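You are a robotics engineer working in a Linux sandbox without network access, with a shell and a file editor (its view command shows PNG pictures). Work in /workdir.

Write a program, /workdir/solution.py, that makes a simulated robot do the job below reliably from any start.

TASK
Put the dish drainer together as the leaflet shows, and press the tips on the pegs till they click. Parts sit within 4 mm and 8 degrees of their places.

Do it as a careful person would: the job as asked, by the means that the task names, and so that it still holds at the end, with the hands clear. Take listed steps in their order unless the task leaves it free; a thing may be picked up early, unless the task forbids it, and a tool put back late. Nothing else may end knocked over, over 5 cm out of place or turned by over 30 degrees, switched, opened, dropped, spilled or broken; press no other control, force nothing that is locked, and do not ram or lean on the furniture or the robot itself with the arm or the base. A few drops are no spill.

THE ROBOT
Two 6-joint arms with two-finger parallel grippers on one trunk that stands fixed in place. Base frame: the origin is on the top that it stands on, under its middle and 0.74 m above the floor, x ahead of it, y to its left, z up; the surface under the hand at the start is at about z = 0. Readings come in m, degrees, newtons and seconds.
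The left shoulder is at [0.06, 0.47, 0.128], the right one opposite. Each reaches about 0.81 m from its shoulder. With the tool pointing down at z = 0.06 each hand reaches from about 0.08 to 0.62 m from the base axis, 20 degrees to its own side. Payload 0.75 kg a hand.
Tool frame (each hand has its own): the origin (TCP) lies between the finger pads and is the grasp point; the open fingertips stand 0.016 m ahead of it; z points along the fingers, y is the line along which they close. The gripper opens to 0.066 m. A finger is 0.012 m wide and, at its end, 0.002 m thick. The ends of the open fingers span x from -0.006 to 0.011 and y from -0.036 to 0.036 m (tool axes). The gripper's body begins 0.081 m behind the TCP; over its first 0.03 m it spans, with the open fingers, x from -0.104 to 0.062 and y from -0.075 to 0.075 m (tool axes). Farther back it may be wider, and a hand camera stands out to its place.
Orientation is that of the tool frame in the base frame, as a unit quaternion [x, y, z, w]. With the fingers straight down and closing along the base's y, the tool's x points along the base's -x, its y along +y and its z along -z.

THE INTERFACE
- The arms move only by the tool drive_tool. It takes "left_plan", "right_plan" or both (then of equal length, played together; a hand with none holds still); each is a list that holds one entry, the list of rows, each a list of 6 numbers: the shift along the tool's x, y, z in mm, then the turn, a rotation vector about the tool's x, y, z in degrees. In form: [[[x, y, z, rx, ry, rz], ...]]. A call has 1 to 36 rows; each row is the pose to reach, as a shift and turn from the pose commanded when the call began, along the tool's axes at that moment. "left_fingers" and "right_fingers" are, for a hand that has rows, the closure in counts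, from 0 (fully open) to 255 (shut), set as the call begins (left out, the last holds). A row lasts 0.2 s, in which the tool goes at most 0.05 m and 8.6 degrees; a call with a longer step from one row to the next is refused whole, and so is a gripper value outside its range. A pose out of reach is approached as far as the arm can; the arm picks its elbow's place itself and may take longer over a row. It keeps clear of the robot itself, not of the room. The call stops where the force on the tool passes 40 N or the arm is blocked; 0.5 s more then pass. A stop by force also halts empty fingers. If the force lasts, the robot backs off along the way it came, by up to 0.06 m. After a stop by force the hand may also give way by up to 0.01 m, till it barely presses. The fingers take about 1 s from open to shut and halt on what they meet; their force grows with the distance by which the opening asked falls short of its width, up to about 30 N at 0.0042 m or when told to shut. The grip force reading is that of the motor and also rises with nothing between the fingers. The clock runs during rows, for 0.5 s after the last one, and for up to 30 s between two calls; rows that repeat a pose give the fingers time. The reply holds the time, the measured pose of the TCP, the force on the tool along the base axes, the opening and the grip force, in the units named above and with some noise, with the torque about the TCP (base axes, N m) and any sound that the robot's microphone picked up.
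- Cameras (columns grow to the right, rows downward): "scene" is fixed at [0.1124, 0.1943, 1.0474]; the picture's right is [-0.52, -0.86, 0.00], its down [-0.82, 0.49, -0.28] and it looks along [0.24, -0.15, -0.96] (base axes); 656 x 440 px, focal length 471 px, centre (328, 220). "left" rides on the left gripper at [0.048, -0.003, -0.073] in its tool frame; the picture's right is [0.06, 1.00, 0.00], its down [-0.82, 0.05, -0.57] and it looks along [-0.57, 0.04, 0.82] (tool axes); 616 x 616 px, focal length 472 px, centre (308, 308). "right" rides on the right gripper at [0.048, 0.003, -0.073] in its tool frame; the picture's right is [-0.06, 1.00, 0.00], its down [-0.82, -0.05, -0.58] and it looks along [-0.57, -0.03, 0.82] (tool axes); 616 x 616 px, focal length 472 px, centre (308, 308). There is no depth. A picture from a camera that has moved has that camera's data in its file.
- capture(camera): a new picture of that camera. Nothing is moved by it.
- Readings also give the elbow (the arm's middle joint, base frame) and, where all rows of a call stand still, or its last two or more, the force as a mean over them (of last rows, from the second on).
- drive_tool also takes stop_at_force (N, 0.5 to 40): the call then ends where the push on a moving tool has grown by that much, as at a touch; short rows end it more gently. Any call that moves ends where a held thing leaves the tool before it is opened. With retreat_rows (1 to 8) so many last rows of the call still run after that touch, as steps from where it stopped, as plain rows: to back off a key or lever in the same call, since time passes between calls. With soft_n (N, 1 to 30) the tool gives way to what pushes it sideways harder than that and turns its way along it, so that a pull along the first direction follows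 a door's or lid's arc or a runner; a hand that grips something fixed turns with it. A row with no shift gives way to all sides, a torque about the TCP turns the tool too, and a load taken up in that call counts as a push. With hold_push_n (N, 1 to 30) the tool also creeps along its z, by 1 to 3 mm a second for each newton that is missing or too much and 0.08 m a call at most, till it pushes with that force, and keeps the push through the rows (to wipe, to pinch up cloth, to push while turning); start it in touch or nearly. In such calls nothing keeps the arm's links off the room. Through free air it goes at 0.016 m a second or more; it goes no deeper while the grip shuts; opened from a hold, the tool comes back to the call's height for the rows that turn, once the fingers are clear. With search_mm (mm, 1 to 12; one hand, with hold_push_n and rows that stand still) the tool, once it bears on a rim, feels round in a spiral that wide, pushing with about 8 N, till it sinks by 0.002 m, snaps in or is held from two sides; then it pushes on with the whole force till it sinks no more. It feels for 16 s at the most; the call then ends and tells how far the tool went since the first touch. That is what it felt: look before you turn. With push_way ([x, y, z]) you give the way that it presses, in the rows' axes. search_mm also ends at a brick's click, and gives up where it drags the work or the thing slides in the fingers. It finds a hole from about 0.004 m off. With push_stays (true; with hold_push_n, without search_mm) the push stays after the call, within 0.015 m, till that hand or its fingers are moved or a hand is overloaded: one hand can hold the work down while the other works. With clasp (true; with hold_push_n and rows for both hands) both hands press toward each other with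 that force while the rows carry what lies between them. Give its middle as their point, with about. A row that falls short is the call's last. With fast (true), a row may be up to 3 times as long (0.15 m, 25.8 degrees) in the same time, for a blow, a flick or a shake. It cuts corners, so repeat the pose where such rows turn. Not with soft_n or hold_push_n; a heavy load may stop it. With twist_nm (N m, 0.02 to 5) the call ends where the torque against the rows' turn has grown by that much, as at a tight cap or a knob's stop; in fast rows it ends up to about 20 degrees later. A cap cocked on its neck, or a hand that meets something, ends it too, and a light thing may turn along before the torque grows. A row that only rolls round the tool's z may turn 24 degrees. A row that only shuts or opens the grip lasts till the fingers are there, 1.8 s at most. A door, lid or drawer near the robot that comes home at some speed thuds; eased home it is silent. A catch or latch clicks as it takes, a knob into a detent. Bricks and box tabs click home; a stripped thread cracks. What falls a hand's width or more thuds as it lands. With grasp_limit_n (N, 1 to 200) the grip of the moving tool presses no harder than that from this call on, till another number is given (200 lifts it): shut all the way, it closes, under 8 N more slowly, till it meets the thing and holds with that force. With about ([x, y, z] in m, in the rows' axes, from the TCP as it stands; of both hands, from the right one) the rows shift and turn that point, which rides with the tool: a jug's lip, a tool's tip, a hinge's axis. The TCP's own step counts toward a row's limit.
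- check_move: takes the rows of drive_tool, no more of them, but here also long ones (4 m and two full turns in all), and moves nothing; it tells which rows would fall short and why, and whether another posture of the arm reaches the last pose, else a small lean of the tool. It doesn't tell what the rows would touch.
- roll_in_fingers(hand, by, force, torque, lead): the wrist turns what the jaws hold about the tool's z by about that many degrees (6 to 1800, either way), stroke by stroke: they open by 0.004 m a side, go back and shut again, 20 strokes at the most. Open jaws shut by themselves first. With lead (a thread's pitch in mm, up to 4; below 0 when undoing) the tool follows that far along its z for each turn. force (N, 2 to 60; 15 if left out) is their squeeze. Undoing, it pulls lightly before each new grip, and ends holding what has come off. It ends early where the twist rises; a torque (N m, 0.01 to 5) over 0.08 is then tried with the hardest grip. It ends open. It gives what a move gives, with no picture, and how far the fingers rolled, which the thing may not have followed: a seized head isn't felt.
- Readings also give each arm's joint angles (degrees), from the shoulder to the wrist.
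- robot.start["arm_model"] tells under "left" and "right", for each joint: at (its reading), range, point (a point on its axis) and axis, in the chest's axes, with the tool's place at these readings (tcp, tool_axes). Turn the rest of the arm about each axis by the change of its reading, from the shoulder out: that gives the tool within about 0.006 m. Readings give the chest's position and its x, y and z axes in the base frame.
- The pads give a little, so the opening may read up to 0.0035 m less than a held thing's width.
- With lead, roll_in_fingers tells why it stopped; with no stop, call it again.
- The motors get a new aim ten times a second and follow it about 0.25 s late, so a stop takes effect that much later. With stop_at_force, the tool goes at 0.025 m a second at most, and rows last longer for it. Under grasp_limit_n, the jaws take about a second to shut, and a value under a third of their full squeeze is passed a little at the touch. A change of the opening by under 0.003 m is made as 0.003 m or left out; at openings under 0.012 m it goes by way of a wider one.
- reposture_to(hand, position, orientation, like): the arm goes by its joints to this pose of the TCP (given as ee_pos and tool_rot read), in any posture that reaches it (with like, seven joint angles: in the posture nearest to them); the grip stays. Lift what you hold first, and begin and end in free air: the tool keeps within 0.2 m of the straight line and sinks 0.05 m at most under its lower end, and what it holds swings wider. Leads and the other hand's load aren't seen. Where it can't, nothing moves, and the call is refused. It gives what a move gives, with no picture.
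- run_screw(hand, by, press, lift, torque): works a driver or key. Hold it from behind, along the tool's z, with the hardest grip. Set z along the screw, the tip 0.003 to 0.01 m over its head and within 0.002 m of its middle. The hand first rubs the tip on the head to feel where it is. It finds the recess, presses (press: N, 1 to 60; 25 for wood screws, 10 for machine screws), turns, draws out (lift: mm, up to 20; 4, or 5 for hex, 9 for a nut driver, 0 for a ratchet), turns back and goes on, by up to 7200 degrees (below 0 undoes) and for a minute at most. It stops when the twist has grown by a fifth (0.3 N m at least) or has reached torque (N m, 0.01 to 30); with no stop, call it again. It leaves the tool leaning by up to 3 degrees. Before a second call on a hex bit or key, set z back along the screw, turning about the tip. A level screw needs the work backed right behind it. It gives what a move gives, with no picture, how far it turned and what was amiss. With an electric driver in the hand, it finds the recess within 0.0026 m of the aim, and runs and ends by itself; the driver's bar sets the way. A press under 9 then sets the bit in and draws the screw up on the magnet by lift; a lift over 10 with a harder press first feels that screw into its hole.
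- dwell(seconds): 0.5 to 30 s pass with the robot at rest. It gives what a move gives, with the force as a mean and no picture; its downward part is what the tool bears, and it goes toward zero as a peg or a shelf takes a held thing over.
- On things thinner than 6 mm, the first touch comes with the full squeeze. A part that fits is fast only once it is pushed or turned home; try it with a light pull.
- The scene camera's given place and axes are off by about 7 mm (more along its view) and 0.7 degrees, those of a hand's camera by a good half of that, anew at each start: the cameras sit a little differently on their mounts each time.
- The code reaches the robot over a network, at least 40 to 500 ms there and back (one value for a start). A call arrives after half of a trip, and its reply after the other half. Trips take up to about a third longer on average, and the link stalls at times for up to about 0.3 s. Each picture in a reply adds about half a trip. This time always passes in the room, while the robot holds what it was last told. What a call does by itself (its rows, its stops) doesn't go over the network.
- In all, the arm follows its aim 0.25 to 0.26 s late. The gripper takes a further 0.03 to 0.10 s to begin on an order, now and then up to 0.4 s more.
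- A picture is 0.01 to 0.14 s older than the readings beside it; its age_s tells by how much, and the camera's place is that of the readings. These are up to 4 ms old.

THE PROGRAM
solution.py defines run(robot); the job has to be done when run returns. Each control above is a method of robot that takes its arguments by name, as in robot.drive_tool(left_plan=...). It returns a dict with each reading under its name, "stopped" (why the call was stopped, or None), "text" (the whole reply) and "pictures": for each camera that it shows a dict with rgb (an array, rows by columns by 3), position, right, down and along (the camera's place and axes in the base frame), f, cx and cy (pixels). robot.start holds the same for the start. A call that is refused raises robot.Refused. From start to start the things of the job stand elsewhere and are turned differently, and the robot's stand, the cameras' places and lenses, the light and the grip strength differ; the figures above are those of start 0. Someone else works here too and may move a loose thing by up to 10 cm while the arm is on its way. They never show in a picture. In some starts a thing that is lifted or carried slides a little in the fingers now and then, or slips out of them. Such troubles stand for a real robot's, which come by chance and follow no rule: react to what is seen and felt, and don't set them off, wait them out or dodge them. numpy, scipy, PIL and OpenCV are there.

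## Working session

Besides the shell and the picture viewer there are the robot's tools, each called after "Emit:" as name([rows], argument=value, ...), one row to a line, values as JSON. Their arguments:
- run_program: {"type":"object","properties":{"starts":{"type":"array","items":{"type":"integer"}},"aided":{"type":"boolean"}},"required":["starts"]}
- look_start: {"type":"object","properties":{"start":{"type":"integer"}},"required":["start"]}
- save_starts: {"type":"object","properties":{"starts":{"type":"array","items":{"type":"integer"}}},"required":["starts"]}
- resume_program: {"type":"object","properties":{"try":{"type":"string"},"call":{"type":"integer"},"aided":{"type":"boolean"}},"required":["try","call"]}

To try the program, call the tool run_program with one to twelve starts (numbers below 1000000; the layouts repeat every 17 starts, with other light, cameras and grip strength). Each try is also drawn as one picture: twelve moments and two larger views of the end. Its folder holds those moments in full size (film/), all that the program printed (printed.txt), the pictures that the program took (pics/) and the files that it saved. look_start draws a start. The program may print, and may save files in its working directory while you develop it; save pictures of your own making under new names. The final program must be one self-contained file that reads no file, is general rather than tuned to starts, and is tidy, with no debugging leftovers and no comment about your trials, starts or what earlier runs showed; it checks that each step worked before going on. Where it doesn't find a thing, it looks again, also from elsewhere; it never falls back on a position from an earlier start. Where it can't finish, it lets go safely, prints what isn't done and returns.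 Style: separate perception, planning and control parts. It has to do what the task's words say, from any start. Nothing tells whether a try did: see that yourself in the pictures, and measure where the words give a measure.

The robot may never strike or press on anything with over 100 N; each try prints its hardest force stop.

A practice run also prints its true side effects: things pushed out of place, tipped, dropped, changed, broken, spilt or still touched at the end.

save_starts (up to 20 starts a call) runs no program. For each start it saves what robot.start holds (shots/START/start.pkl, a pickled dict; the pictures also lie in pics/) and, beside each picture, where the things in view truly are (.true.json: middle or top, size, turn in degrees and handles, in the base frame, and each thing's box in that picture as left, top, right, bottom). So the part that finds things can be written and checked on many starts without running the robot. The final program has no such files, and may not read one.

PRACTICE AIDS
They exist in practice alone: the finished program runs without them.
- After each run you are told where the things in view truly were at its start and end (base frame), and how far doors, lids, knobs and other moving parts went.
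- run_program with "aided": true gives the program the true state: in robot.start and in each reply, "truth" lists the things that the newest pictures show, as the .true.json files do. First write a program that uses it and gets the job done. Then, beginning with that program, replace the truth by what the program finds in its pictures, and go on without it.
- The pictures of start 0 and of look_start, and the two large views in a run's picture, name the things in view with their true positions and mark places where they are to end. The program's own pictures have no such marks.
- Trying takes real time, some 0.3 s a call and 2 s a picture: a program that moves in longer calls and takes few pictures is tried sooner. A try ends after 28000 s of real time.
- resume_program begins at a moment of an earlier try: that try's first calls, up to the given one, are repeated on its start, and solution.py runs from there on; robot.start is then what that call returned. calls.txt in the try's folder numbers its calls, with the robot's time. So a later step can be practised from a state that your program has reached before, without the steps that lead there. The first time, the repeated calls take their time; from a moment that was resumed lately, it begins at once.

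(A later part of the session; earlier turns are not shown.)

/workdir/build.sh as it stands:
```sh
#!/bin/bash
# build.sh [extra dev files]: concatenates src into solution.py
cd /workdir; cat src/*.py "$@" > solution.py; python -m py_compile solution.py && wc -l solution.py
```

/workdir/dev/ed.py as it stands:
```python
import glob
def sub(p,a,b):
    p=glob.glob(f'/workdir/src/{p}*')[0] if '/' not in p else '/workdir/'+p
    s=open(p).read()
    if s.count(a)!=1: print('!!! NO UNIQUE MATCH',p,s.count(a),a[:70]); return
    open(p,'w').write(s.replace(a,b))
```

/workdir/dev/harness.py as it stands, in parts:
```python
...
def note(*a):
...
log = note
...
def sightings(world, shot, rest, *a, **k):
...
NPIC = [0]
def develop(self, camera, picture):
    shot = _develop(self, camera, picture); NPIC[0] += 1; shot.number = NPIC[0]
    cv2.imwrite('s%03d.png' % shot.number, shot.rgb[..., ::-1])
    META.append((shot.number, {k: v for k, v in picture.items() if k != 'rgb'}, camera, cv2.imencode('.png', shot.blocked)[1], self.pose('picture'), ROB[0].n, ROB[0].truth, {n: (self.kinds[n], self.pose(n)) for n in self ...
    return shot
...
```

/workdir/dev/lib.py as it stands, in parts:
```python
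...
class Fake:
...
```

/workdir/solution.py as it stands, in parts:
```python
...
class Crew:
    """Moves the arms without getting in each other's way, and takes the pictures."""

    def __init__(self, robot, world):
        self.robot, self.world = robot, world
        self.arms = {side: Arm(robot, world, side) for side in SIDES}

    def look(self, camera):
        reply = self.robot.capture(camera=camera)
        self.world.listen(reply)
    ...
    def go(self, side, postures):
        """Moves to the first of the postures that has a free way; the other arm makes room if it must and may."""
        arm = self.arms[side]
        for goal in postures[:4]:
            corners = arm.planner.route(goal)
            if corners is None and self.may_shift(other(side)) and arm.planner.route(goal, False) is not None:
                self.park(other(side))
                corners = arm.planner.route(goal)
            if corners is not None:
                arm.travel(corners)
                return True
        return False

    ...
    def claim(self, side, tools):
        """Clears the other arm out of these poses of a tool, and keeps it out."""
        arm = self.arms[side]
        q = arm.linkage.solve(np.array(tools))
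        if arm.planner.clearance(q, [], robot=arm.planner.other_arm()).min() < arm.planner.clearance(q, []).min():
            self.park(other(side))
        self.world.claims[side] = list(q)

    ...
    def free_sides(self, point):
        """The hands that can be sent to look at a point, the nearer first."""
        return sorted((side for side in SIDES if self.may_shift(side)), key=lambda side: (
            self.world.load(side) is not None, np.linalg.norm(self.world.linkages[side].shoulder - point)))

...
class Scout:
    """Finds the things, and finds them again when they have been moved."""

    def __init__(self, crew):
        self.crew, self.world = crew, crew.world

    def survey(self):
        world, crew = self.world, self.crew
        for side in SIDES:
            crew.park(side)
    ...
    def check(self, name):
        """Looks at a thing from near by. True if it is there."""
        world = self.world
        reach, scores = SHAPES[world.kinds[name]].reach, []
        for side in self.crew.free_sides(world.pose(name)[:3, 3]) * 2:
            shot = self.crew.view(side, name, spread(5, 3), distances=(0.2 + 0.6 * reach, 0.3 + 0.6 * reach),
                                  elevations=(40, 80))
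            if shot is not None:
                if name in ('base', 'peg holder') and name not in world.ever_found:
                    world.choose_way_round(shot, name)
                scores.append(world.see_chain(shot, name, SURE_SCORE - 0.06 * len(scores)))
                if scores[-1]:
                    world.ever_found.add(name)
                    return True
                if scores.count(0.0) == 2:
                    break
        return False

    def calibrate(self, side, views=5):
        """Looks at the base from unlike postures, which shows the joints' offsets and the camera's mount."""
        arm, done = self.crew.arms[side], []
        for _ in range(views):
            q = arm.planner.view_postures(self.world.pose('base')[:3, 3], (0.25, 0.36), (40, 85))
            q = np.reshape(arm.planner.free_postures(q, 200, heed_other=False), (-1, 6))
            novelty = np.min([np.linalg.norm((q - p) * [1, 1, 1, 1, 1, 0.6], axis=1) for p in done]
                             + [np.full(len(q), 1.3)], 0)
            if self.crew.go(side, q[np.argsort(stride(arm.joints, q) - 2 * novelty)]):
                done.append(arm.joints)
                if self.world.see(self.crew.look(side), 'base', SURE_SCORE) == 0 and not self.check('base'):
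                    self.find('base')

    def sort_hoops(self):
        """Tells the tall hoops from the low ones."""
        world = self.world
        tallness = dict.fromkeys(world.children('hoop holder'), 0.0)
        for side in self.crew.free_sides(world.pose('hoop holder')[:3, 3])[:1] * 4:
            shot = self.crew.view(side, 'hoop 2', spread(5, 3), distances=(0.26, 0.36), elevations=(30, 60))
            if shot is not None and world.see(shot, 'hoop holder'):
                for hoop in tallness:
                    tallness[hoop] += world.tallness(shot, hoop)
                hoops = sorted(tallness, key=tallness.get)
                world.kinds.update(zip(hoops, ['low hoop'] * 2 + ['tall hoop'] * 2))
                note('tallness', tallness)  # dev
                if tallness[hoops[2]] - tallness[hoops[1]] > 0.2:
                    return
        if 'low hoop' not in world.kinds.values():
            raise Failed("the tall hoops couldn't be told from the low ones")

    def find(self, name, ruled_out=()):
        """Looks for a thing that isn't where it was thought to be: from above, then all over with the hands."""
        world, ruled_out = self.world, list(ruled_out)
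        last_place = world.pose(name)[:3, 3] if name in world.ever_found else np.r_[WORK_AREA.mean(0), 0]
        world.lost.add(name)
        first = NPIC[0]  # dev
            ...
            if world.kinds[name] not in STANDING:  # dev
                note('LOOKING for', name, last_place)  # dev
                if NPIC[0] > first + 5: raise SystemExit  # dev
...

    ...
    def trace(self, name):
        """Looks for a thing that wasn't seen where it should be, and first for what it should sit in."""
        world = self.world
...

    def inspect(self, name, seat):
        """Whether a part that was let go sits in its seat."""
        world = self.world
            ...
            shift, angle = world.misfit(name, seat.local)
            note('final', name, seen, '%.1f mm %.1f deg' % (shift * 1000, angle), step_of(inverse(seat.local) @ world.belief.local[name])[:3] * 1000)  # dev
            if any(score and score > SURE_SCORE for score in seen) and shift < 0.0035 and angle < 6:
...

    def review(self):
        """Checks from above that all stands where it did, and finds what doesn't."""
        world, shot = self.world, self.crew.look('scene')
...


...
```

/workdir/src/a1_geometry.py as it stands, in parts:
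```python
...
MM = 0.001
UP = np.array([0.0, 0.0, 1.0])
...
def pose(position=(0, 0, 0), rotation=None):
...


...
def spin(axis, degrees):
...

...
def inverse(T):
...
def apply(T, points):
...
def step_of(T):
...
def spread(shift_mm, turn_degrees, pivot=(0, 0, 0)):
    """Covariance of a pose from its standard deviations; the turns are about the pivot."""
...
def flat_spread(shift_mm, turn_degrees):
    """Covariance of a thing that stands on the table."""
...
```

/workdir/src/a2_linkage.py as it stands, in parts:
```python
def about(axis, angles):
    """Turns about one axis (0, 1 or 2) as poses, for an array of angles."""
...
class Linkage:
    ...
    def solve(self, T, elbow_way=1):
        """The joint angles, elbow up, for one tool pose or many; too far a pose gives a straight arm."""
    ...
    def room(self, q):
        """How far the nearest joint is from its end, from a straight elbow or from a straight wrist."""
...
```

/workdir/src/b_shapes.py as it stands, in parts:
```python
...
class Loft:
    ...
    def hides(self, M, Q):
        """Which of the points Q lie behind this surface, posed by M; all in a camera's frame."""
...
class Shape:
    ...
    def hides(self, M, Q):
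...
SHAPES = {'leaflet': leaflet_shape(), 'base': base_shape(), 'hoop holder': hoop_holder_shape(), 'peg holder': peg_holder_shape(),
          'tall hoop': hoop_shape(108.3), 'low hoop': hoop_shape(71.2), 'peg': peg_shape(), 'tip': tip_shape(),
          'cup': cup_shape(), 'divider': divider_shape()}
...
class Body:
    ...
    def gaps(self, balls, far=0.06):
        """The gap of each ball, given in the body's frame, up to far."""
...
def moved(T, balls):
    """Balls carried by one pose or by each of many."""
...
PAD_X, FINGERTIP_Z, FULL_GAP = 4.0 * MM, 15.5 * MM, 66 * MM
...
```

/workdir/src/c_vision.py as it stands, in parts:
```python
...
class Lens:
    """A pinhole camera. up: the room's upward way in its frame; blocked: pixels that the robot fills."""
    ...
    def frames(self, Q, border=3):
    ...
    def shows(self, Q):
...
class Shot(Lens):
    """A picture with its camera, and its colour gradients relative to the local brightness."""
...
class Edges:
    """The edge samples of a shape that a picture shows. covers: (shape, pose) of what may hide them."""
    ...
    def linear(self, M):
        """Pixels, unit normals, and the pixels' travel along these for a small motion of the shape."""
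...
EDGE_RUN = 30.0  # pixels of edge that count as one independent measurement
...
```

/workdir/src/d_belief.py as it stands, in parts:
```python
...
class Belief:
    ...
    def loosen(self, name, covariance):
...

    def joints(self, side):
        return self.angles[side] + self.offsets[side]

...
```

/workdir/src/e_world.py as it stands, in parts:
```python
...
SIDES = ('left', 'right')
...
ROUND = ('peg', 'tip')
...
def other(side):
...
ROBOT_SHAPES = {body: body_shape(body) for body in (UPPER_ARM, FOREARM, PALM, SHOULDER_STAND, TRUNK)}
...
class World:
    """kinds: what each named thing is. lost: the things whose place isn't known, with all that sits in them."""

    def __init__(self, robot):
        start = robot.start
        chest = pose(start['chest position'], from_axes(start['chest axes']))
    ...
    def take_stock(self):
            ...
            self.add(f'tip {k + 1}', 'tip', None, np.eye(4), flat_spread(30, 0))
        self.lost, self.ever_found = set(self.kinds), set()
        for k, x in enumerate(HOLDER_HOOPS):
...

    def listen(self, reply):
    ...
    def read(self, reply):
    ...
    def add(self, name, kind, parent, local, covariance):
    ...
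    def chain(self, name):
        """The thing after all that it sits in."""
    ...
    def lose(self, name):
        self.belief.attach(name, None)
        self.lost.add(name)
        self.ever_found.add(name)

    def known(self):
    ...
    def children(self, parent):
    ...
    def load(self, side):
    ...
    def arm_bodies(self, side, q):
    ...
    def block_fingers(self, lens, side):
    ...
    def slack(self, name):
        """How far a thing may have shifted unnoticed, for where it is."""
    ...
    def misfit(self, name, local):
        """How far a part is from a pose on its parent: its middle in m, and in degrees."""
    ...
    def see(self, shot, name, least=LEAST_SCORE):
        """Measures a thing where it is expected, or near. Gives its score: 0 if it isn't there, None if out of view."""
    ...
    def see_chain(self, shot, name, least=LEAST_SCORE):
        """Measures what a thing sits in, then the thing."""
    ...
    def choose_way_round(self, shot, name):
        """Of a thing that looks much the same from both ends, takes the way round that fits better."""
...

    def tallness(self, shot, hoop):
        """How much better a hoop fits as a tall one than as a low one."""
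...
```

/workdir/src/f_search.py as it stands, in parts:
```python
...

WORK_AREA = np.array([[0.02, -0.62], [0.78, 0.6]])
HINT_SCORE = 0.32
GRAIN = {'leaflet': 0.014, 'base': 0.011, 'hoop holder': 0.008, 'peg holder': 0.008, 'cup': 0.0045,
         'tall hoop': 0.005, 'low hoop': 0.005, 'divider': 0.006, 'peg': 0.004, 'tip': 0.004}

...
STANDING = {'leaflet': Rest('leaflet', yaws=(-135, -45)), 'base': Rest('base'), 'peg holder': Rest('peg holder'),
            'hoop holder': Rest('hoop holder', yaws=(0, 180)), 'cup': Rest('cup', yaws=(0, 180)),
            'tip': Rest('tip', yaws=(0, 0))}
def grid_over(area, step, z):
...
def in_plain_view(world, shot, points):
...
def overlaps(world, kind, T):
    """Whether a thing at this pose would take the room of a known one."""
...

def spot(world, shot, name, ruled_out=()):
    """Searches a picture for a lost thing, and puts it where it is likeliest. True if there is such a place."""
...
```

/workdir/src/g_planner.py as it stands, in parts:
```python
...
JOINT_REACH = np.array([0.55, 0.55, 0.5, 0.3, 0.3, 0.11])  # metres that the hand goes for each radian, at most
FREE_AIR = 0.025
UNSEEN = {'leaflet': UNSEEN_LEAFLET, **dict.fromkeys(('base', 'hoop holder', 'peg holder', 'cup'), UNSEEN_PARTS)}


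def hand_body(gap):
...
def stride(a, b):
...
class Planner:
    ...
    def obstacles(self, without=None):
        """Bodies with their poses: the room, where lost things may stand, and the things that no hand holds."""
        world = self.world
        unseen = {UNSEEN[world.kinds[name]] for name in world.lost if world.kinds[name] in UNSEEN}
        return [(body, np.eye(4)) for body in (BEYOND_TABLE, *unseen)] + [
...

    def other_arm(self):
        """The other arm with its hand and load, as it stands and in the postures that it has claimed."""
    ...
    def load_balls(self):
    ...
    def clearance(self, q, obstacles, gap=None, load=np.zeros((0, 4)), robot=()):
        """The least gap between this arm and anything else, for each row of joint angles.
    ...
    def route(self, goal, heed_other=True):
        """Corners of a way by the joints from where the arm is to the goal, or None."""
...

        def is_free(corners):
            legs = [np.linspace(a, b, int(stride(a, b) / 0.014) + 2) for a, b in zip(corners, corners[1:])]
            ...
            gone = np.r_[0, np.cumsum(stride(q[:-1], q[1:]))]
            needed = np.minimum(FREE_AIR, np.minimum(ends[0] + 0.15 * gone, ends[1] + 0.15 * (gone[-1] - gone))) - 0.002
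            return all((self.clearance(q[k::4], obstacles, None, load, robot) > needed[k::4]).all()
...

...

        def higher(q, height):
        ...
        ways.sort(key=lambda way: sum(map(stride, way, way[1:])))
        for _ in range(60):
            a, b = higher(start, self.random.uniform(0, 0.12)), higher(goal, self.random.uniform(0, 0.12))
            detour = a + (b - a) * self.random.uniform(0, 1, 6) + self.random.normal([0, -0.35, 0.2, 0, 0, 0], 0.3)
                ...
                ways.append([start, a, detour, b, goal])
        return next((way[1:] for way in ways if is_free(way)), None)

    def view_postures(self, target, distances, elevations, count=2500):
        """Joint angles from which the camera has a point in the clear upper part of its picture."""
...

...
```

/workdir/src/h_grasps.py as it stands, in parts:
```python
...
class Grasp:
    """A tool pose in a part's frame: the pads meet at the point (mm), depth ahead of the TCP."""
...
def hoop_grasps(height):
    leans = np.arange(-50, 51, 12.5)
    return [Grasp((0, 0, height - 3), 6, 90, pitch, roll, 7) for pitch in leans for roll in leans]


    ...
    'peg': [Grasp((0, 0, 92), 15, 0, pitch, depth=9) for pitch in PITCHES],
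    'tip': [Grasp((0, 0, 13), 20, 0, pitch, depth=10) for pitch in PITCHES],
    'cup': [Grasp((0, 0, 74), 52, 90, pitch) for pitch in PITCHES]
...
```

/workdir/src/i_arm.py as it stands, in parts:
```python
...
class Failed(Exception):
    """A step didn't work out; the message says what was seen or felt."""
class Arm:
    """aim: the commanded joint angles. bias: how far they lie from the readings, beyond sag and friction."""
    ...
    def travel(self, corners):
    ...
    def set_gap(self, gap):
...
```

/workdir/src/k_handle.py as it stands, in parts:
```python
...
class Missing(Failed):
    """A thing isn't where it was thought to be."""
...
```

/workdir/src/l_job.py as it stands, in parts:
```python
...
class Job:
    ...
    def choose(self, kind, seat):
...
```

View /workdir/v/a.png

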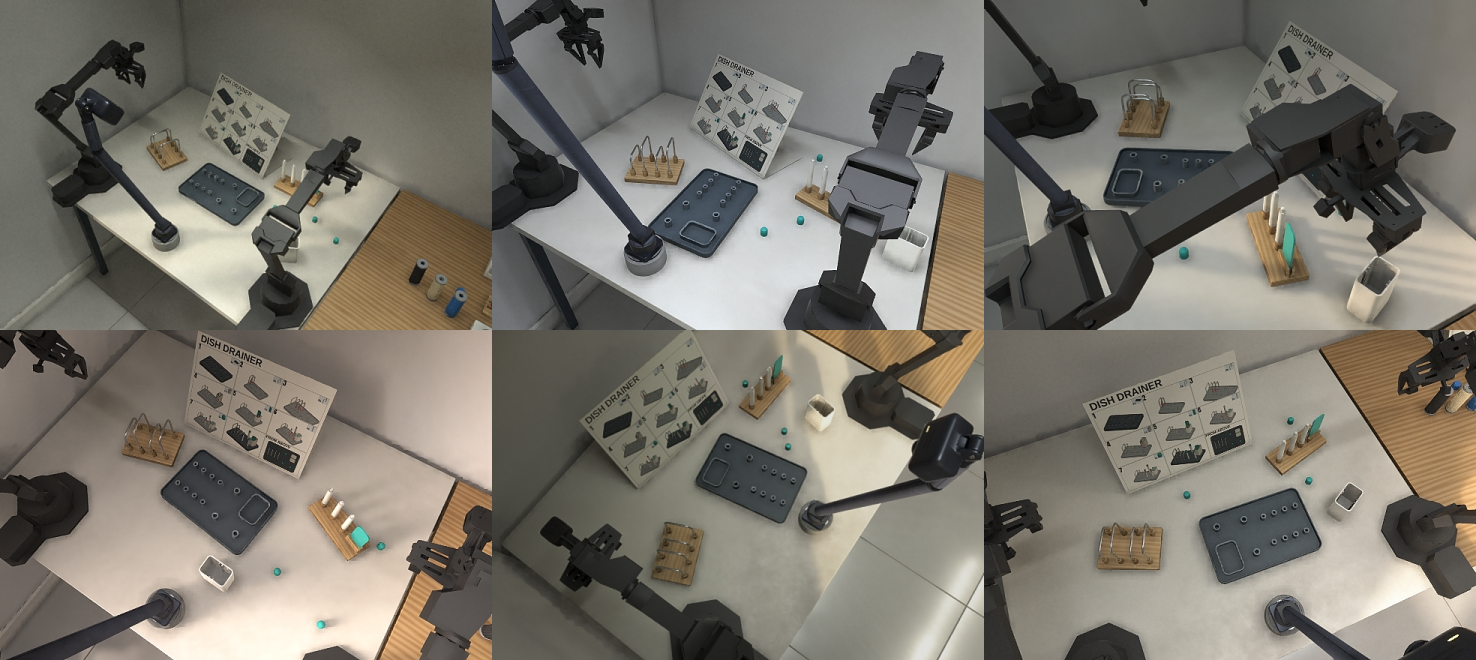

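```bash
cd /workdir/dev; cat n3.py; cat > p1.py <<'E'
from lib import *
cells=grid_over(np.array([[0.08,-0.58],[0.68,0.48]]),0.025,0.02)
C=[(w,)+f for f in ((-100,85,0,90,0),(-130,110,0,75,0),(-150,125,0,60,0),(-100,50,0,90,0)) for w in (-15,0,25,50,75)]
print([c[:3] for c in C])
for s in (0,3,4,5,6,11,15,16):
    w=World(Fake(s)); back=inverse(w.pose('scene camera')); Q=apply(back,cells); sh=Shot(Fake(s).start['pictures']['scene']); fr=sh.frames(Q)
    for side in SIDES:
        P=Planner(w,side); out=[]
        for c in C:
            q=np.radians(c)*[1 if side=='left' else -1,1,1,1,1,1]
            hid=np.zeros(len(Q),bool)
            for b,T in w.arm_bodies(side,q): hid|=ROBOT_SHAPES[b].hides(back@T,Q)
            cl=P.clearance(q[None],P.obstacles())[0]
            out.append('%2.0f%s'%(100*(hid&fr).mean(),' ' if cl>0.03 else '!'))
        print('%2d %5s'%(s,side),' '.join(out),'framed %.2f'%fr.mean())
E
python p1.py; grep -h "closed" /workdir/runs/017_start6/log.txt | sed 's/.*gap//' | tr '\n' ' '
```

```text
from lib import *
import time
for ck in ('017_start6/ck356.pkl','017_start9/ck186.pkl'):
    job=loadck(ck); w=job.world; seat=Seat('cup', pose((0, 0, 3 * MM)), 86)
    plan=job.choose('divider',seat); s=plan.side; pl=job.crew.arms[s].planner; L=pl.linkage
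    T=w.pose('divider')@plan.turned@plan.grasp.tool
    w.belief.angles[s]=L.solve(T)-w.belief.offsets[s]; w.belief.attach('divider',s,plan.turned); w.gaps[s]=.003
    w.belief.angles[s]=L.solve(raised(T,.04))-w.belief.offsets[s]
    cost,turned=plan_seating(pl,plan.grasp,seat)
    goal=L.solve(raised(seat.pose(w)@turned@inverse(w.belief.local['divider']),.086+HOVER)); st=w.belief.joints(s)
    print(s,np.degrees(st).round(),np.degrees(goal).round(),np.degrees(L.limits.T).round())
    print(pl.clearance(np.array([st,goal]),pl.obstacles(),None,pl.load_balls()))
    for k in range(4):
        t=time.time(); r=pl.route(goal,False); print(None if r is None else len(r),round(time.time()-t,2))
    for q in (st,goal):
        for h in (.02,.04,.09,.16):
            p=L.solve(raised(L.tool(q),h)); print(h,np.degrees(p).round(),np.degrees(L.room(p)).round(),pl.clearance(p[None],pl.obstacles(),None,pl.load_balls()))
[(-15, -100, 85), (0, -100, 85), (25, -100, 85), (50, -100, 85), (75, -100, 85), (-15, -130, 110), (0, -130, 110), (25, -130, 110), (50, -130, 110), (75, -130, 110), (-15, -150, 125), (0, -150, 125), (25, -150, 125), (50, -150, 125), (75, -150, 125), (-15, -100, 50), (0, -100, 50), (25, -100, 50), (50, -100, 50), (75, -100, 50)]
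 0  left  1   0   0   0!  0!  1   0   0   0   0   0   0   0   0   0   0   0   0   0!  0! framed 1.00
 0 right  0   0   0   0   1   0   0   0   0   1   0   0   0   0   0   0   0   0   0   1  framed 1.00
 3  left  0   0   0   0!  0!  0   0   0   0   0   0   0   0   0   3   0   0   0   0!  0! framed 1.00
 3 right 14  16  19  21  20  13  14  17  22  24  10  11  14  16  19  14  16  17  18  22  framed 1.00
 4  left  0   0   0   0!  0!  0   0   0   0   1   0   0   0   0   1   0   0   0   0!  0! framed 1.00
 4 right  9   3   2   2   3   5   3   2   2   5   4   3   2   2   4   3   1   2   2   3  framed 1.00
 5  left  0   0   0   0!  0!  0   0   0   0   0   0   0   0   0   2   0   0   0   0!  0! framed 1.00
 5 right 18  16  21  23  22  17  16  24  32  36  18  17  21  29  36  18  16  20  22  20  framed 1.00
 6  left  0   0   0   0!  0!  0   0   0   0   0   0   0   0   0   0   0   0   0   0!  0! framed 0.87
 6 right 37  36  37  34  20  28  27  26  21  15  15  14  13  11   8  39  41  43  48  78  framed 0.87
11  left  0   0   0   0!  0!  0   0   0   0   1   0   0   0   0   2   0   0   0   0!  0! framed 1.00
11 right  1   1   1   1   1   0   1   1   1   3   0   0   1   1   4   1   1   1   1   1  framed 1.00
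15  left  0   0   0   0!  0!  0   0   0   0   0   0   0   0   0   0   0   0   0   0!  0! framed 0.95
15 right 19  19  19  14   9  11  11  12  11   9   8   8   8   7   6  26  26  26  27  18  framed 0.95
16  left  0   0   0   0!  0!  0   0   0   0   0   0   0   0   0   0   0   0   0   0!  0! framed 0.91
16 right 24  23  24  19  12  13  14  14  13  10   9   9   8   8   7  35  34  34  33  25  framed 0.91
 0.0027  0.0047  0.0023  0.0047  0.0511  0.0027  0.0133  0.0129  0.0133  0.0164  0.0164  0.0164 
```

```bash
cd /workdir; mkdir -p old/c5a; cp src/* old/c5a/; cd dev; cat > /tmp/e.py <<'E'
from ed import sub
# belief snapshots
sub('d_','''    def joints(self, side):
''','''    def state(self):
        return self.P.copy(), dict(self.parent), dict(self.local), dict(self.offsets)

    def restore(self, state):
        self.P, self.parent, self.local, self.offsets = state

    def joints(self, side):
''')
sub('e_','''    """kinds: what each named thing is. lost: the things whose place isn't known, with all that sits in them."""
''','''    """kinds: what each named thing is. lost: the things whose place isn't known, with all that sits in them.

    hinted: those whose place isn't confirmed yet. last_seen: where each lost thing was, if it was ever found."""
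''')
sub('e_','self.lost, self.ever_found = set(self.kinds), set()','self.lost, self.hinted, self.last_seen = set(self.kinds), set(), {}')
sub('e_','''        self.lost.add(name)
        self.ever_found.add(name)
''','''        self.lost.add(name)
        self.last_seen[name] = self.pose(name)
''')
sub('e_','''    def develop(self, camera, picture):''','''    def lens(self, side):
        f, centre, size = self.lenses[side]
        lens = Lens(f, centre, np.zeros(size, np.uint8), UP)
        self.block_fingers(lens, side)
        return lens

    def develop(self, camera, picture):''')
sub('f_','WORK_AREA = np.array([[0.02, -0.62], [0.78, 0.6]])','WORK_AREA = np.array([[0.02, -0.66], [0.78, 0.62]])')
s=open('/workdir/src/f_search.py').read()
i=s.index('def spot(')
s=s[:i]+'''def spot(world, shot, name, ruled_out):
    """Searches a picture for a lost thing, and puts it where it is likeliest. True if there is such a place."""
    kind = world.kinds[name]
    for match, T in sightings(world, shot, STANDING[kind]):
        if match.score < HINT_SCORE or match.share < 0.35 or overlaps(world, kind, T):
            continue
        if any(kind == wrong and np.linalg.norm(T[:3, 3] - place) < 0.02 for wrong, place in ruled_out):
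            continue
        if name in world.last_seen and T[:3, 0] @ world.last_seen[name][:3, 0] < 0:
            T = T @ spin('z', 180)
        world.add(name, kind, None, T, flat_spread(15, 0 if kind in ROUND else 5))
        world.lost.remove(name)
        world.hinted.add(name)
        return True
    return False
'''
open('/workdir/src/f_search.py','w').write(s)

sub('g_','for name in world.lost if world.kinds[name] in UNSEEN}','for name in world.lost | world.hinted if world.kinds[name] in UNSEEN}')
sub('g_','''        def is_free(corners):''','''        def is_free(corners, air, slope):''')
sub('g_','''np.minimum(FREE_AIR, np.minimum(ends[0] + 0.15 * gone, ends[1] + 0.15 * (gone[-1] - gone))) - 0.002''','''np.minimum(air, np.minimum(ends[0] + slope * gone, ends[1] + slope * (gone[-1] - gone))) - 0.002''')
sub('g_','''        for _ in range(60):
            a, b = higher(start, self.random.uniform(0, 0.12)), higher(goal, self.random.uniform(0, 0.12))''','''        for _ in range(90):
            a, b = higher(start, self.random.uniform(0, 0.2)), higher(goal, self.random.uniform(0, 0.2))''')
sub('g_','''        return next((way[1:] for way in ways if is_free(way)), None)''','''        return next((way[1:] for margins in ROUTE_MARGINS for way in ways if is_free(way, *margins)), None)''')
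sub('g_','''FREE_AIR = 0.025
''','''FREE_AIR = 0.025
ROUTE_MARGINS = ((FREE_AIR, 0.15), (0.02, 0.05), (0.012, 0.02))  # the gap to keep, and how fast it grows from a way's ends
RESTS = np.radians([(waist, *fold, 0) for fold in ((-100, 85, 0, 90), (-150, 125, 0, 60)) for waist in (0, 25, -15, 50)])
''')
s=open('/workdir/src/g_planner.py').read()
i=s.index('    def view_postures(')
s=s[:i]+'''    def rests(self):
        """Postures out of the other arm's way."""
        return RESTS * [1 if self.side == 'left' else -1, 1, 1, 1, 1, 1]

    def rests_that_show(self, cells, worth):
        """The same, those first that hide the least from the scene camera."""
        back = inverse(self.world.pose('scene camera'))
        Q, rests = apply(back, cells), self.rests()
        hidden = [np.any([ROBOT_SHAPES[body].hides(back @ T, Q) for body, T in self.world.arm_bodies(self.side, q)], 0)
                  for q in rests]
        return rests[np.argsort(hidden @ worth / worth.sum() + 0.03 * stride(self.world.belief.joints(self.side), rests))]

    def cameras(self, q):
        return self.linkage.tool(q) @ self.world.belief.local[f'{self.side} camera']

    def view_postures(self, target, distances, elevations, count=2500):
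        """Joint angles from which the camera has a point in the clear upper part of its picture, the nearest first."""
        azimuth, roll = self.random.uniform(-np.pi, np.pi, (2, count))
        elevation = np.radians(self.random.uniform(*elevations, count))
        aim = about(2, azimuth) @ about(1, np.pi / 2 + elevation) @ about(2, roll)
        aim[:, :3, 3] = target - aim[:, :3, 2] * self.random.uniform(*distances, (count, 1))
        pitch = -9 if self.world.gaps[self.side] > 0.05 else -21
        tool = aim @ spin('x', pitch) @ inverse(self.world.belief.local[f'{self.side} camera'])
        q, here = self.linkage.solve(tool), self.world.belief.joints(self.side)
        elsewhere = np.linalg.norm(aim[:, :3, 3] - self.cameras(here)[:3, 3], axis=1) > 0.08
        q = q[elsewhere & (self.linkage.room(q) > np.radians(6))]
        return q[np.argsort(stride(here, q))]

    def free_postures(self, q, most, heed_other):
        """Of many postures, the first ones that stand in free air."""
        obstacles, robot, free = self.obstacles(), self.other_arm() if heed_other else (), np.zeros((0, 6))
        for k in range(0, len(q), 80):
            batch = q[k:k + 80]
            free = np.r_[free, batch[self.clearance(batch, obstacles, None, self.load_balls(), robot) > FREE_AIR + 0.005]]
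            if len(free) >= most:
                break
        return free[:most]

    def views_over(self, cells, worth, heed_other):
        """Postures for overlooking the table, the best first, and how much of its worth the best one shows."""
        targets = cells[self.random.choice(len(cells), 1500, p=worth ** 2 / (worth @ worth))]
        q = self.view_postures(targets, (0.26, 0.4), (45, 88), len(targets))
        lens, gains = self.world.lens(self.side), []
        for camera in self.cameras(q):
            Q = apply(inverse(camera), cells)
            gains.append(worth @ (lens.shows(Q) * np.clip((SIGHT - np.linalg.norm(Q, axis=1)) / 0.15, 0, 1)))
        return self.free_postures(q[np.argsort(gains)[::-1]], 4, heed_other)

    def views_of(self, name, doubt, heed_other, distances=(0.17, 0.3), elevations=(25, 75)):
        """Postures for measuring a thing whose pose has this covariance, the most telling first."""
        world, side = self.world, self.side
        shape, T, lens = SHAPES[world.kinds[name]], world.pose(name), world.lens(side)
        q = self.free_postures(self.view_postures(apply(T, shape.middle), distances, elevations), 60, heed_other)
        here, covers, rated = world.belief.joints(side), world.covers(side, name), []
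        for posture in [*q[:8], *q[8::5]]:
            back = inverse(self.cameras(posture))
            lens.up = back[:3, 2]
            edges = Edges(lens, shape, back @ T, [(cover, back @ place) for cover, place in covers], 120)
            if len(edges) >= 8:
                J = edges.linear(back @ T)[2]
                left = np.linalg.inv(np.linalg.inv(doubt) + J.T @ (J * edges.length[:, None]) / EDGE_RUN)
                error = np.sqrt(np.diag(left) @ np.r_[1, 1, 0.3, np.full(3, 0.04 ** 2)])
                rated.append((np.log(error) + 0.5 * stride(here, posture), posture))
        return [posture for _, posture in sorted(rated, key=lambda item: item[0])]
'''
s=s.replace('''"""Postures for overlooking the table, the best first, and how much of its worth the best one shows."""''','''"""Postures for overlooking the table, those first that show the most of what is worth seeing."""''')
s=s.replace("FREE_AIR = 0.025\n","FREE_AIR = 0.025\nSIGHT = 0.55  # how far a hand's camera makes out the small parts\n")
open('/workdir/src/g_planner.py','w').write(s)

sub('h_',"Grasp((0, 0, height - 3), 6, 90, pitch, roll, 7)","Grasp((0, 0, height - 3), 6, 90, pitch, roll, 2)")
sub('h_',"Grasp((0, 0, 13), 20, 0, pitch, depth=10)","Grasp((0, 0, 12), 20, 0, pitch, depth=9)")
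E
python /tmp/e.py
cat > /workdir/src/j_scout.py <<'E'


# ======================================================================================
# Control 2: the two arms together, and looking for things with them.
# ======================================================================================

SURE_SCORE = 0.33
CELLS = grid_over(WORK_AREA, 0.03, 0.025)


class Crew:
    """Moves the arms without getting in each other's way, and takes the pictures."""

    def __init__(self, robot, world):
        self.robot, self.world = robot, world
        self.arms = {side: Arm(robot, world, side) for side in SIDES}

    def look(self, camera):
        reply = self.robot.capture(camera=camera)
        self.world.listen(reply)
        return self.world.develop(camera, reply['pictures'][camera])

    def may_shift(self, side):
        return not self.world.claims[side]

    def go(self, side, postures):
        """Moves to the first of the postures that has a free way; the other arm makes room if it must and may."""
        arm = self.arms[side]
        for goal in postures[:4]:
            corners = arm.planner.route(goal)
            if corners is None and self.may_shift(other(side)) and arm.planner.route(goal, False) is not None:
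                self.park(other(side))
                corners = arm.planner.route(goal)
            if corners is not None:
                arm.travel(corners)
                return True
        return False

    def park(self, side, postures=None):
        arm = self.arms[side]
        for goal in arm.planner.rests() if postures is None else postures:
            corners = arm.planner.route(goal) if stride(arm.joints, goal) > 0.05 else []
            if corners is not None:
                return arm.travel(corners) if corners else None

    def clear_view(self, worth):
        """Moves the arms out of the scene camera's view of the cells that are worth seeing."""
        for side in filter(self.may_shift, SIDES):
            self.park(side, self.arms[side].planner.rests_that_show(CELLS, worth))

    def claim(self, side, tools):
        """Clears the other arm out of these poses of a tool, and keeps it out."""
        arm = self.arms[side]
        q = arm.linkage.solve(np.array(tools))
        if arm.planner.clearance(q, [], robot=arm.planner.other_arm()).min() < arm.planner.clearance(q, []).min():
            self.park(other(side))
        self.world.claims[side] = list(q)

    def drop_claims(self):
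        self.world.claims = {side: [] for side in SIDES}

    def free_sides(self, point):
        """The hands that can be sent to look at a point, the nearer first."""
        return sorted(filter(self.may_shift, SIDES), key=lambda side: (
            self.world.load(side) is not None, np.linalg.norm(self.world.linkages[side].shoulder - point)))

    def look_from(self, side, choose):
        """A picture from one of the postures that choose(planner, heed_other) gives, or None."""
        arm = self.arms[side]
        if self.world.load(side) is None and arm.gap < FULL_GAP - 3 * MM:
            arm.set_gap(FULL_GAP)
        return self.look(side) if self.go(side, choose(arm.planner, not self.may_shift(other(side)))) else None

    def view(self, side, name, doubt, **ranges):
        """A picture of a thing from a new and telling place, or None."""
        return self.look_from(side, lambda planner, heed_other: planner.views_of(name, doubt, heed_other, **ranges))


class Scout:
    """Finds the things, and finds them again when they have been moved."""

    def __init__(self, crew):
        self.crew, self.world = crew, crew.world

    def survey(self):
        world, crew, everywhere = self.world, self.crew, np.ones(len(CELLS))
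        crew.clear_view(everywhere)
        self.find(['base'])
        for side in SIDES:
            self.calibrate(side)
        crew.clear_view(everywhere)
        world.see(crew.look('scene'), 'base', SURE_SCORE)
        self.find([name for name in world.kinds if name in world.lost])
        self.sort_hoops()

    def check(self, name):
        """Looks at a thing from near by. True if it is there."""
        world = self.world
        reach, scores = SHAPES[world.kinds[name]].reach, []
        for side in self.crew.free_sides(world.pose(name)[:3, 3]) * 2:
            shot = self.crew.view(side, name, spread(5, 3), distances=(0.2 + 0.6 * reach, 0.3 + 0.6 * reach),
                                  elevations=(40, 80))
            if shot is not None:
                if name in ('base', 'peg holder') and name in world.hinted and name not in world.last_seen:
                    world.choose_way_round(shot, name)
                scores.append(world.see_chain(shot, name, SURE_SCORE - 0.06 * len(scores)))
                if scores[-1] or scores.count(0.0) == 2:
                    break
        note('  check', name, scores)  # dev
        return any(scores)

    def confirm(self, name):
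        """Whether a thing really is where a picture hinted at it: it has to show from two places."""
        world, before = self.world, self.world.belief.state()
        found = False
        try:
            found = self.check(name) and self.check(name)
        finally:
            world.hinted.remove(name)
            if not found:
                world.belief.restore(before)
                world.lost.add(name)
        return found

    def calibrate(self, side, views=4):
        """Looks at the base from unlike postures, which shows the joints' offsets and the camera's mount."""
        world, arm, done = self.world, self.crew.arms[side], []
        for _ in range(views):
            q = arm.planner.view_postures(world.pose('base')[:3, 3], (0.25, 0.36), (40, 85))
            q = arm.planner.free_postures(q, 200, heed_other=False)
            novelty = np.min([np.linalg.norm((q - p) * [1, 1, 1, 1, 1, 0.6], axis=1) for p in done]
                             + [np.full(len(q), 1.3)], 0)
            if self.crew.go(side, q[np.argsort(stride(arm.joints, q) - 2 * novelty)]):
                done.append(arm.joints)
                if world.see(self.crew.look(side), 'base', SURE_SCORE) == 0:
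                    self.trace('base')

    def sort_hoops(self):
        """Tells the tall hoops from the low ones."""
        world = self.world
        tallness = dict.fromkeys(world.children('hoop holder'), 0.0)
        for side in self.crew.free_sides(world.pose('hoop holder')[:3, 3])[:1] * 4:
            shot = self.crew.view(side, 'hoop 2', spread(5, 3), distances=(0.26, 0.36), elevations=(30, 60))
            if shot is not None and world.see(shot, 'hoop holder') == 0:
                self.trace('hoop holder')
            elif shot is not None:
                for hoop in tallness:
                    tallness[hoop] += world.tallness(shot, hoop)
                hoops = sorted(tallness, key=tallness.get)
                world.kinds.update(zip(hoops, ['low hoop'] * 2 + ['tall hoop'] * 2))
                note('tallness', tallness)  # dev
                if tallness[hoops[2]] - tallness[hoops[1]] > 0.2:
                    return
        if 'low hoop' not in world.kinds.values():
            raise Failed("the tall hoops couldn't be told from the low ones")

    def find(self, names):
        """Looks for lost things: from above, then all over the table with the hands."""
        world, ruled_out = self.world, []
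        first = NPIC[0]  # dev
        for shot in self.search_shots([world.last_seen[name][:3, 3] for name in names if name in world.last_seen]):
            if any(world.kinds[name] not in STANDING for name in names):  # dev
                note('LOOKING for', names, [world.last_seen[name][:3, 3] for name in names])  # dev
                if NPIC[0] > first + 5: raise SystemExit  # dev
                continue  # dev
            for name in [name for name in names if name in world.lost and spot(world, shot, name, ruled_out)]:
                if not self.confirm(name):
                    ruled_out.append((world.kinds[name], world.pose(name)[:3, 3]))
            if world.lost.isdisjoint(names):
                return
        raise Failed(f"the {' and the '.join(name for name in names if name in world.lost)} couldn't be found")

    def search_shots(self, places):
        """Pictures that cover more and more of the table, round some places first."""
        crew, world = self.crew, self.world
        worth = sum([1 / (0.15 + np.linalg.norm(CELLS - place, axis=1)) ** 2 for place in places], np.ones(len(CELLS)))
        for count in range(24):
            if count in (0, 1, 8):
                if count:
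                    crew.clear_view(worth)
                shot = crew.look('scene')
            else:
                target = CELLS[np.random.default_rng(count).choice(len(CELLS), p=worth ** 2 / (worth @ worth))]
                shot = crew.look_from(crew.free_sides(target)[0],
                                      lambda planner, heed_other: planner.views_over(CELLS, worth, heed_other))
            if shot is not None:
                Q = apply(inverse(world.pose('picture')), CELLS)
                if shot.camera in SIDES:
                    near = np.linalg.norm(Q, axis=1) < SIGHT - 0.07
                    worth[near & shot.shows(Q)] *= 0.5
                    worth[near & in_plain_view(world, shot, CELLS)] *= 0.3
                else:
                    worth[in_plain_view(world, shot, CELLS)] *= 0.4
                yield shot

    def trace(self, name):
        """Looks for a thing that wasn't seen where it should be, and first for what it should sit in."""
        world = self.world
        for thing in world.chain(name):
            world.belief.loosen(thing, world.slack(thing))
            if thing in world.lost or self.check(thing):
                continue
            if world.belief.parent[thing] not in SIDES:
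                world.lose(thing)
                self.find([thing])

    def inspect(self, name, seat):
        """Whether a part that was let go sits in its seat."""
        world = self.world
        seen = [world.see_chain(self.crew.look(side), name) for side in SIDES]
        for _ in range(3):
            shift, angle = world.misfit(name, seat.local)
            note('final', name, seen, '%.1f mm %.1f deg' % (shift * 1000, angle), step_of(inverse(seat.local) @ world.belief.local[name])[:3] * 1000)  # dev
            if any(score and score > SURE_SCORE for score in seen) and shift < 0.0035 and angle < 6:
                return True
            world.belief.loosen(name, world.slack(name))
            if not self.check(name):
                raise Missing(name)
            seen = [1.0]
        return False

    def review(self):
        """Checks from above that all stands where it did, and finds what doesn't."""
        world, shot = self.world, self.crew.look('scene')
        loose = [name for name in world.known() if world.belief.parent[name] is None]
        matches = {name: world.match(shot, name, flat_spread(2, 1)) for name in loose}
        if world.lost:
            self.find([name for name in world.kinds if name in world.lost])
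        for name, match in matches.items():
            if match.share > 0.6 and match.score < 0.25:
                self.trace(name)
E
cd /workdir/dev; python - <<'E'
from ed import sub
sub('l_',"if not self.world.ever_found:  # dev","if 'low hoop' not in self.world.kinds.values():  # dev")
E
cd /workdir; ./build.sh dev/harness.py; grep -n "ever_found\|PARKED" src/*.py dev/harness.py
```

```text
2285 solution.py
src/e_world.py:53:        self.lost, self.ever_found = set(self.kinds), set()
src/e_world.py:91:        self.ever_found.add(name)Traceback (most recent call last):
  File "/tmp/e.py", line 1, in <module>
    from ed import sub
ModuleNotFoundError: No module named 'ed'
```

```bash
cd /workdir/dev; PYTHONPATH=. python /tmp/e.py; cd /workdir; ./build.sh dev/harness.py; grep -n "ever_found\|PARKED" src/*.py dev/harness.py; python -m pyflakes solution.py 2>&1 | head
```

```text
2324 solution.py
python3.13: No module named pyflakes
```

```bash
cd /workdir/dev; cat > /tmp/e.py <<'E'
from ed import sub
sub('e_','''    hinted: those whose place isn't confirmed yet. last_seen''','''    hinted: those of them that have a place to be confirmed. last_seen''')
sub('e_','''if self.lost.isdisjoint(self.chain(name))]''','''if (self.lost - self.hinted).isdisjoint(self.chain(name))]''')
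sub('f_','''        world.lost.remove(name)
''','')
sub('g_','world.lost | world.hinted','world.lost')
sub('j_','''        found = False
        try:
            found = self.check(name) and self.check(name)
        finally:
            world.hinted.remove(name)
            if not found:
                world.belief.restore(before)
                world.lost.add(name)
        return found
''','''        if self.check(name) and self.check(name):
            world.lost.remove(name)
        else:
            world.belief.restore(before)
        world.hinted.remove(name)
        return name not in world.lost
''')
sub('j_','''        world, ruled_out = self.world, []
''','''        world, ruled_out = self.world, []
        world.hinted.clear()
''')
E
PYTHONPATH=. python /tmp/e.py; cd /workdir; ./build.sh dev/harness.py
```

```text
2321 solution.py
```

Emit:
run_program(starts=[3,5,12,11])

```text
start 3: the program crashed; ended at 137 s after 58 calls; force stops 0; side effects: none; picture: runs/018_start3/film.png
truly, at the start (base frame, m): drainer base middle [0.302, -0.012, 0.017], turned -90.0 degrees; tall plate hoop middle [0.342, 0.349, 0.072], turned -109.0 degrees; tall plate hoop middle [0.316, 0.274, 0.072], turned -109.0 degrees; low plate hoop middle [0.355, 0.387, 0.054], turned -109.0 degrees; low plate hoop middle [0.329, 0.312, 0.054], turned -109.0 degrees; glass peg middle [0.504, -0.176, 0.077], turned -88.0 degrees; glass peg middle [0.506, -0.221, 0.077], turned -88.0 degrees; glass peg middle [0.508, -0.266, 0.077], turned -88.0 degrees; cutlery cup middle [0.214, -0.391, 0.045], turned 32.0 degrees; cup divider middle [0.51, -0.315, 0.074], turned -88.0 degrees; peg tip middle [0.417, -0.386, 0.011], turned 167.0 degrees; peg tip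 middle [0.379, -0.5, 0.011], turned -91.0 degrees; peg tip middle [0.37, -0.232, 0.011], turned -178.0 degrees; peg holder middle [0.507, -0.251, 0.021], turned -88.0 degrees; drainer leaflet middle [0.597, 0.099, 0.133], turned -99.0 degrees; hoop holder middle [0.335, 0.331, 0.021], turned -109.0 degrees
truly, at the end (base frame, m): drainer base middle [0.302, -0.012, 0.017], turned -90.0 degrees; tall plate hoop middle [0.342, 0.349, 0.072], turned -109.0 degrees; tall plate hoop middle [0.316, 0.274, 0.072], turned -109.0 degrees; low plate hoop middle [0.355, 0.387, 0.054], turned -109.0 degrees; low plate hoop middle [0.329, 0.312, 0.054], turned -109.0 degrees; glass peg middle [0.504, -0.176, 0.077], turned -88.0 degrees; glass peg middle [0.506, -0.221, 0.077], turned -88.0 degrees; glass peg middle [0.508, -0.266, 0.077], turned -88.0 degrees; cutlery cup middle [0.214, -0.391, 0.045], turned 32.0 degrees; cup divider middle [0.51, -0.315, 0.074], turned -88.0 degrees; peg tip middle [0.37, -0.232, 0.011], turned -178.0 degrees; hoop holder middle [0.335, 0.331, 0.021], turned -109.0 degrees; carbon cartridge middle [0.4, -0.795, 0.056], turned -90.0 degrees; sediment cartridge middle [0.38, -0.865, 0.056], turned -90.0 degrees
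Traceback (most recent call last):
  File "solution.py", line 2316, in run
    try: job.do()
         ~~~~~~^^
  File "solution.py", line 2218, in do
    self.scout.survey()
    ~~~~~~~~~~~~~~~~~^^
  File "solution.py", line 1717, in survey
    self.find([name for name in world.kinds if name in world.lost])
    ~~~~~~~~~^^^^^^^^^^^^^^^^^^^^^^^^^^^^^^^^^^^^^^^^^^^^^^^^^^^^^^
  File "solution.py", line 1788, in find
    for name in [name for name in names if name in world.lost and spot(world, shot, name, ruled_out)]:
                                                                  ~~~~^^^^^^^^^^^^^^^^^^^^^^^^^^^^^^
  File "solution.py", line 1171, in spot
    for match, T in sightings(world, shot, STANDING[kind]):
                    ~~~~~~~~~^^^^^^^^^^^^^^^^^^^^^^^^^^^^^
  File "solution.py", line 2279, in sightings
    try: out = _sightings(world, shot, rest, *a, **k)
               ~~~~~~~~~~^^^^^^^^^^^^^^^^^^^^^^^^^^^^
  File "solution.py", line 1155, in sightings
    for T in sweep(world, shot, rest, places, most):
             ~~~~~^^^^^^^^^^^^^^^^^^^^^^^^^^^^^^^^^
  File "solution.py", line 1128, in sweep
    merit = edges.scan(back @ T, max(1.3, grain * shot.f / apply(M, shape.middle)[2]))
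  File "solution.py", line 659, in scan
    values = cv2.remap(self.shot.field(blur, self.tint), u / depth, v / depth, cv2.INTER_LINEAR)
cv2.error: OpenCV(4.12.0) /io/opencv/modules/imgproc/src/imgwarp.cpp:1713: error: (-215:Assertion failed) dst.cols < SHRT_MAX && dst.rows < SHRT_MAX && src.cols < SHRT_MAX && src.rows < SHRT_MAX in function 'remap'

start 5: the program ran to its end; ended at 298 s after 112 calls; force stops 1, the hardest at 40 N; side effects: none; picture: runs/018_start5/film.png
truly, at the start (base frame, m): drainer base middle [0.226, -0.033, 0.017], turned -178.0 degrees; tall plate hoop middle [0.285, 0.231, 0.072], turned -66.0 degrees; tall plate hoop middle [0.318, 0.158, 0.072], turned -66.0 degrees; low plate hoop middle [0.269, 0.268, 0.054], turned -66.0 degrees; low plate hoop middle [0.302, 0.195, 0.054], turned -66.0 degrees; glass peg middle [0.435, -0.265, 0.077], turned -103.0 degrees; glass peg middle [0.426, -0.309, 0.077], turned -103.0 degrees; glass peg middle [0.416, -0.353, 0.077], turned -103.0 degrees; cutlery cup middle [0.322, -0.558, 0.045], turned -9.0 degrees; cup divider middle [0.405, -0.401, 0.074], turned -103.0 degrees; peg tip middle [0.316, -0.289, 0.011], turned -2.0 degrees; peg tip middle [0.632, -0.236, 0.011], turned 9.0 degrees; peg tip middle [0.227, -0.219, 0.011], turned -77.0 degrees; peg holder middle [0.419, -0.339, 0.021], turned -103.0 degrees; hoop holder middle [0.293, 0.213, 0.021], turned -66.0 degrees; drainer leaflet middle [0.598, 0.05, 0.133], turned -110.0 degrees
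truly, at the end (base frame, m): drainer base middle [0.226, -0.033, 0.017], turned -178.0 degrees; tall plate hoop middle [0.285, 0.231, 0.072], turned -66.0 degrees; tall plate hoop middle [0.318, 0.158, 0.072], turned -66.0 degrees; low plate hoop middle [0.269, 0.268, 0.054], turned -66.0 degrees; low plate hoop middle [0.302, 0.195, 0.054], turned -66.0 degrees; glass peg middle [0.435, -0.265, 0.077], turned -103.0 degrees; glass peg middle [0.426, -0.309, 0.077], turned -103.0 degrees; glass peg middle [0.416, -0.353, 0.077], turned -103.0 degrees; cutlery cup middle [0.322, -0.558, 0.045], turned -9.0 degrees; cup divider middle [0.405, -0.401, 0.074], turned -103.0 degrees; peg tip middle [0.316, -0.289, 0.011], turned -2.0 degrees; peg tip middle [0.632, -0.236, 0.011], turned 9.0 degrees; peg tip middle [0.227, -0.219, 0.011], turned -77.0 degrees; peg holder middle [0.419, -0.339, 0.021], turned -103.0 degrees; hoop holder middle [0.293, 0.213, 0.021], turned -66.0 degrees
Not finished: the left arm stopped: stopped in row 16 (left hand): the force on the tool passed its limit at 40 N (the readings are from after the stop); the commanded pose is now the measured one

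start 12: the program ran to its end; ended at 391 s after 145 calls; force stops 0; side effects: none; picture: runs/018_start12/film.png
truly, at the start (base frame, m): drainer base middle [0.369, 0.048, 0.017], turned 85.0 degrees; tall plate hoop middle [0.282, 0.35, 0.072], turned -77.0 degrees; tall plate hoop middle [0.3, 0.273, 0.072], turned -77.0 degrees; low plate hoop middle [0.291, 0.312, 0.054], turned -77.0 degrees; glass peg middle [0.437, -0.176, 0.077], turned -92.0 degrees; glass peg middle [0.435, -0.221, 0.077], turned -92.0 degrees; glass peg middle [0.433, -0.266, 0.077], turned -92.0 degrees; cutlery cup middle [0.444, -0.44, 0.045], turned -7.0 degrees; cup divider middle [0.431, -0.315, 0.074], turned -92.0 degrees; peg tip middle [0.656, -0.241, 0.011], turned 179.0 degrees; peg tip middle [0.296, -0.42, 0.011], turned 91.0 degrees; peg tip middle [0.243, -0.38, 0.011], turned -120.0 degrees; sediment cartridge middle [0.38, -0.815, 0.056], turned -90.0 degrees; carbon cartridge middle [0.4, -0.745, 0.056], turned -90.0 degrees; mineral cartridge middle [0.36, -0.885, 0.056], turned -90.0 degrees; drainer leaflet middle [0.648, 0.043, 0.133], turned -87.0 degrees
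truly, at the end (base frame, m): drainer base middle [0.369, 0.048, 0.017], turned 85.0 degrees; tall plate hoop middle [0.282, 0.35, 0.072], turned -77.0 degrees; tall plate hoop middle [0.3, 0.273, 0.072], turned -77.0 degrees; low plate hoop middle [0.273, 0.389, 0.054], turned -77.0 degrees; low plate hoop middle [0.291, 0.312, 0.054], turned -77.0 degrees; glass peg middle [0.437, -0.176, 0.077], turned -92.0 degrees; glass peg middle [0.435, -0.221, 0.077], turned -92.0 degrees; glass peg middle [0.433, -0.266, 0.077], turned -92.0 degrees; cutlery cup middle [0.444, -0.44, 0.045], turned -7.0 degrees; cup divider middle [0.431, -0.315, 0.074], turned -92.0 degrees; peg tip middle [0.656, -0.241, 0.011], turned 179.0 degrees; peg tip middle [0.296, -0.42, 0.011], turned 91.0 degrees; peg tip middle [0.243, -0.38, 0.011], turned -120.0 degrees; drainer leaflet middle [0.648, 0.043, 0.133], turned -87.0 degrees; hoop holder middle [0.286, 0.331, 0.021], turned -77.0 degrees
Not finished: the right arm stopped: out of reach

start 11: the program ran to its end; ended at 431 s after 156 calls; force stops 0; side effects: none; picture: runs/018_start11/film.png
truly, at the start (base frame, m): drainer base middle [0.253, 0.029, 0.017], turned -13.0 degrees; tall plate hoop middle [0.461, 0.297, 0.072], turned -100.0 degrees; tall plate hoop middle [0.447, 0.218, 0.072], turned -100.0 degrees; low plate hoop middle [0.468, 0.336, 0.054], turned -100.0 degrees; low plate hoop middle [0.454, 0.258, 0.054], turned -100.0 degrees; glass peg middle [0.449, -0.185, 0.077], turned -83.0 degrees; glass peg middle [0.455, -0.229, 0.077], turned -83.0 degrees; glass peg middle [0.46, -0.274, 0.077], turned -83.0 degrees; cutlery cup middle [0.196, -0.167, 0.045], turned 129.0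 degrees; cup divider middle [0.466, -0.323, 0.074], turned -83.0 degrees; peg tip middle [0.356, -0.366, 0.011], turned 65.0 degrees; peg tip middle [0.486, 0.061, 0.011], turned -48.0 degrees; peg tip middle [0.47, -0.042, 0.011], turned -168.0 degrees; peg holder middle [0.459, -0.259, 0.021], turned -83.0 degrees; hoop holder middle [0.458, 0.277, 0.021], turned -100.0 degrees; drainer leaflet middle [0.664, 0.105, 0.133], turned -89.0 degrees
truly, at the end (base frame, m): drainer base middle [0.253, 0.029, 0.017], turned -13.0 degrees; tall plate hoop middle [0.461, 0.297, 0.072], turned -100.0 degrees; tall plate hoop middle [0.447, 0.218, 0.072], turned -100.0 degrees; low plate hoop middle [0.468, 0.336, 0.054], turned -100.0 degrees; low plate hoop middle [0.454, 0.258, 0.054], turned -100.0 degrees; glass peg middle [0.449, -0.185, 0.077], turned -83.0 degrees; glass peg middle [0.455, -0.229, 0.077], turned -83.0 degrees; glass peg middle [0.46, -0.274, 0.077], turned -83.0 degrees; cutlery cup middle [0.196, -0.167, 0.045], turned 129.0 degrees; cup divider middle [0.466, -0.323, 0.074], turned -83.0 degrees; peg tip middle [0.356, -0.366, 0.011], turned 65.0 degrees; peg tip middle [0.486, 0.061, 0.011], turned -48.0 degrees; peg tip middle [0.47, -0.042, 0.011], turned -168.0 degrees; hoop holder middle [0.458, 0.277, 0.021], turned -100.0 degrees; drainer leaflet middle [0.664, 0.105, 0.133], turned -89.0 degrees; peg holder middle [0.459, -0.259, 0.021], turned -83.0 degrees
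Not finished: the leaflet couldn't be found
```

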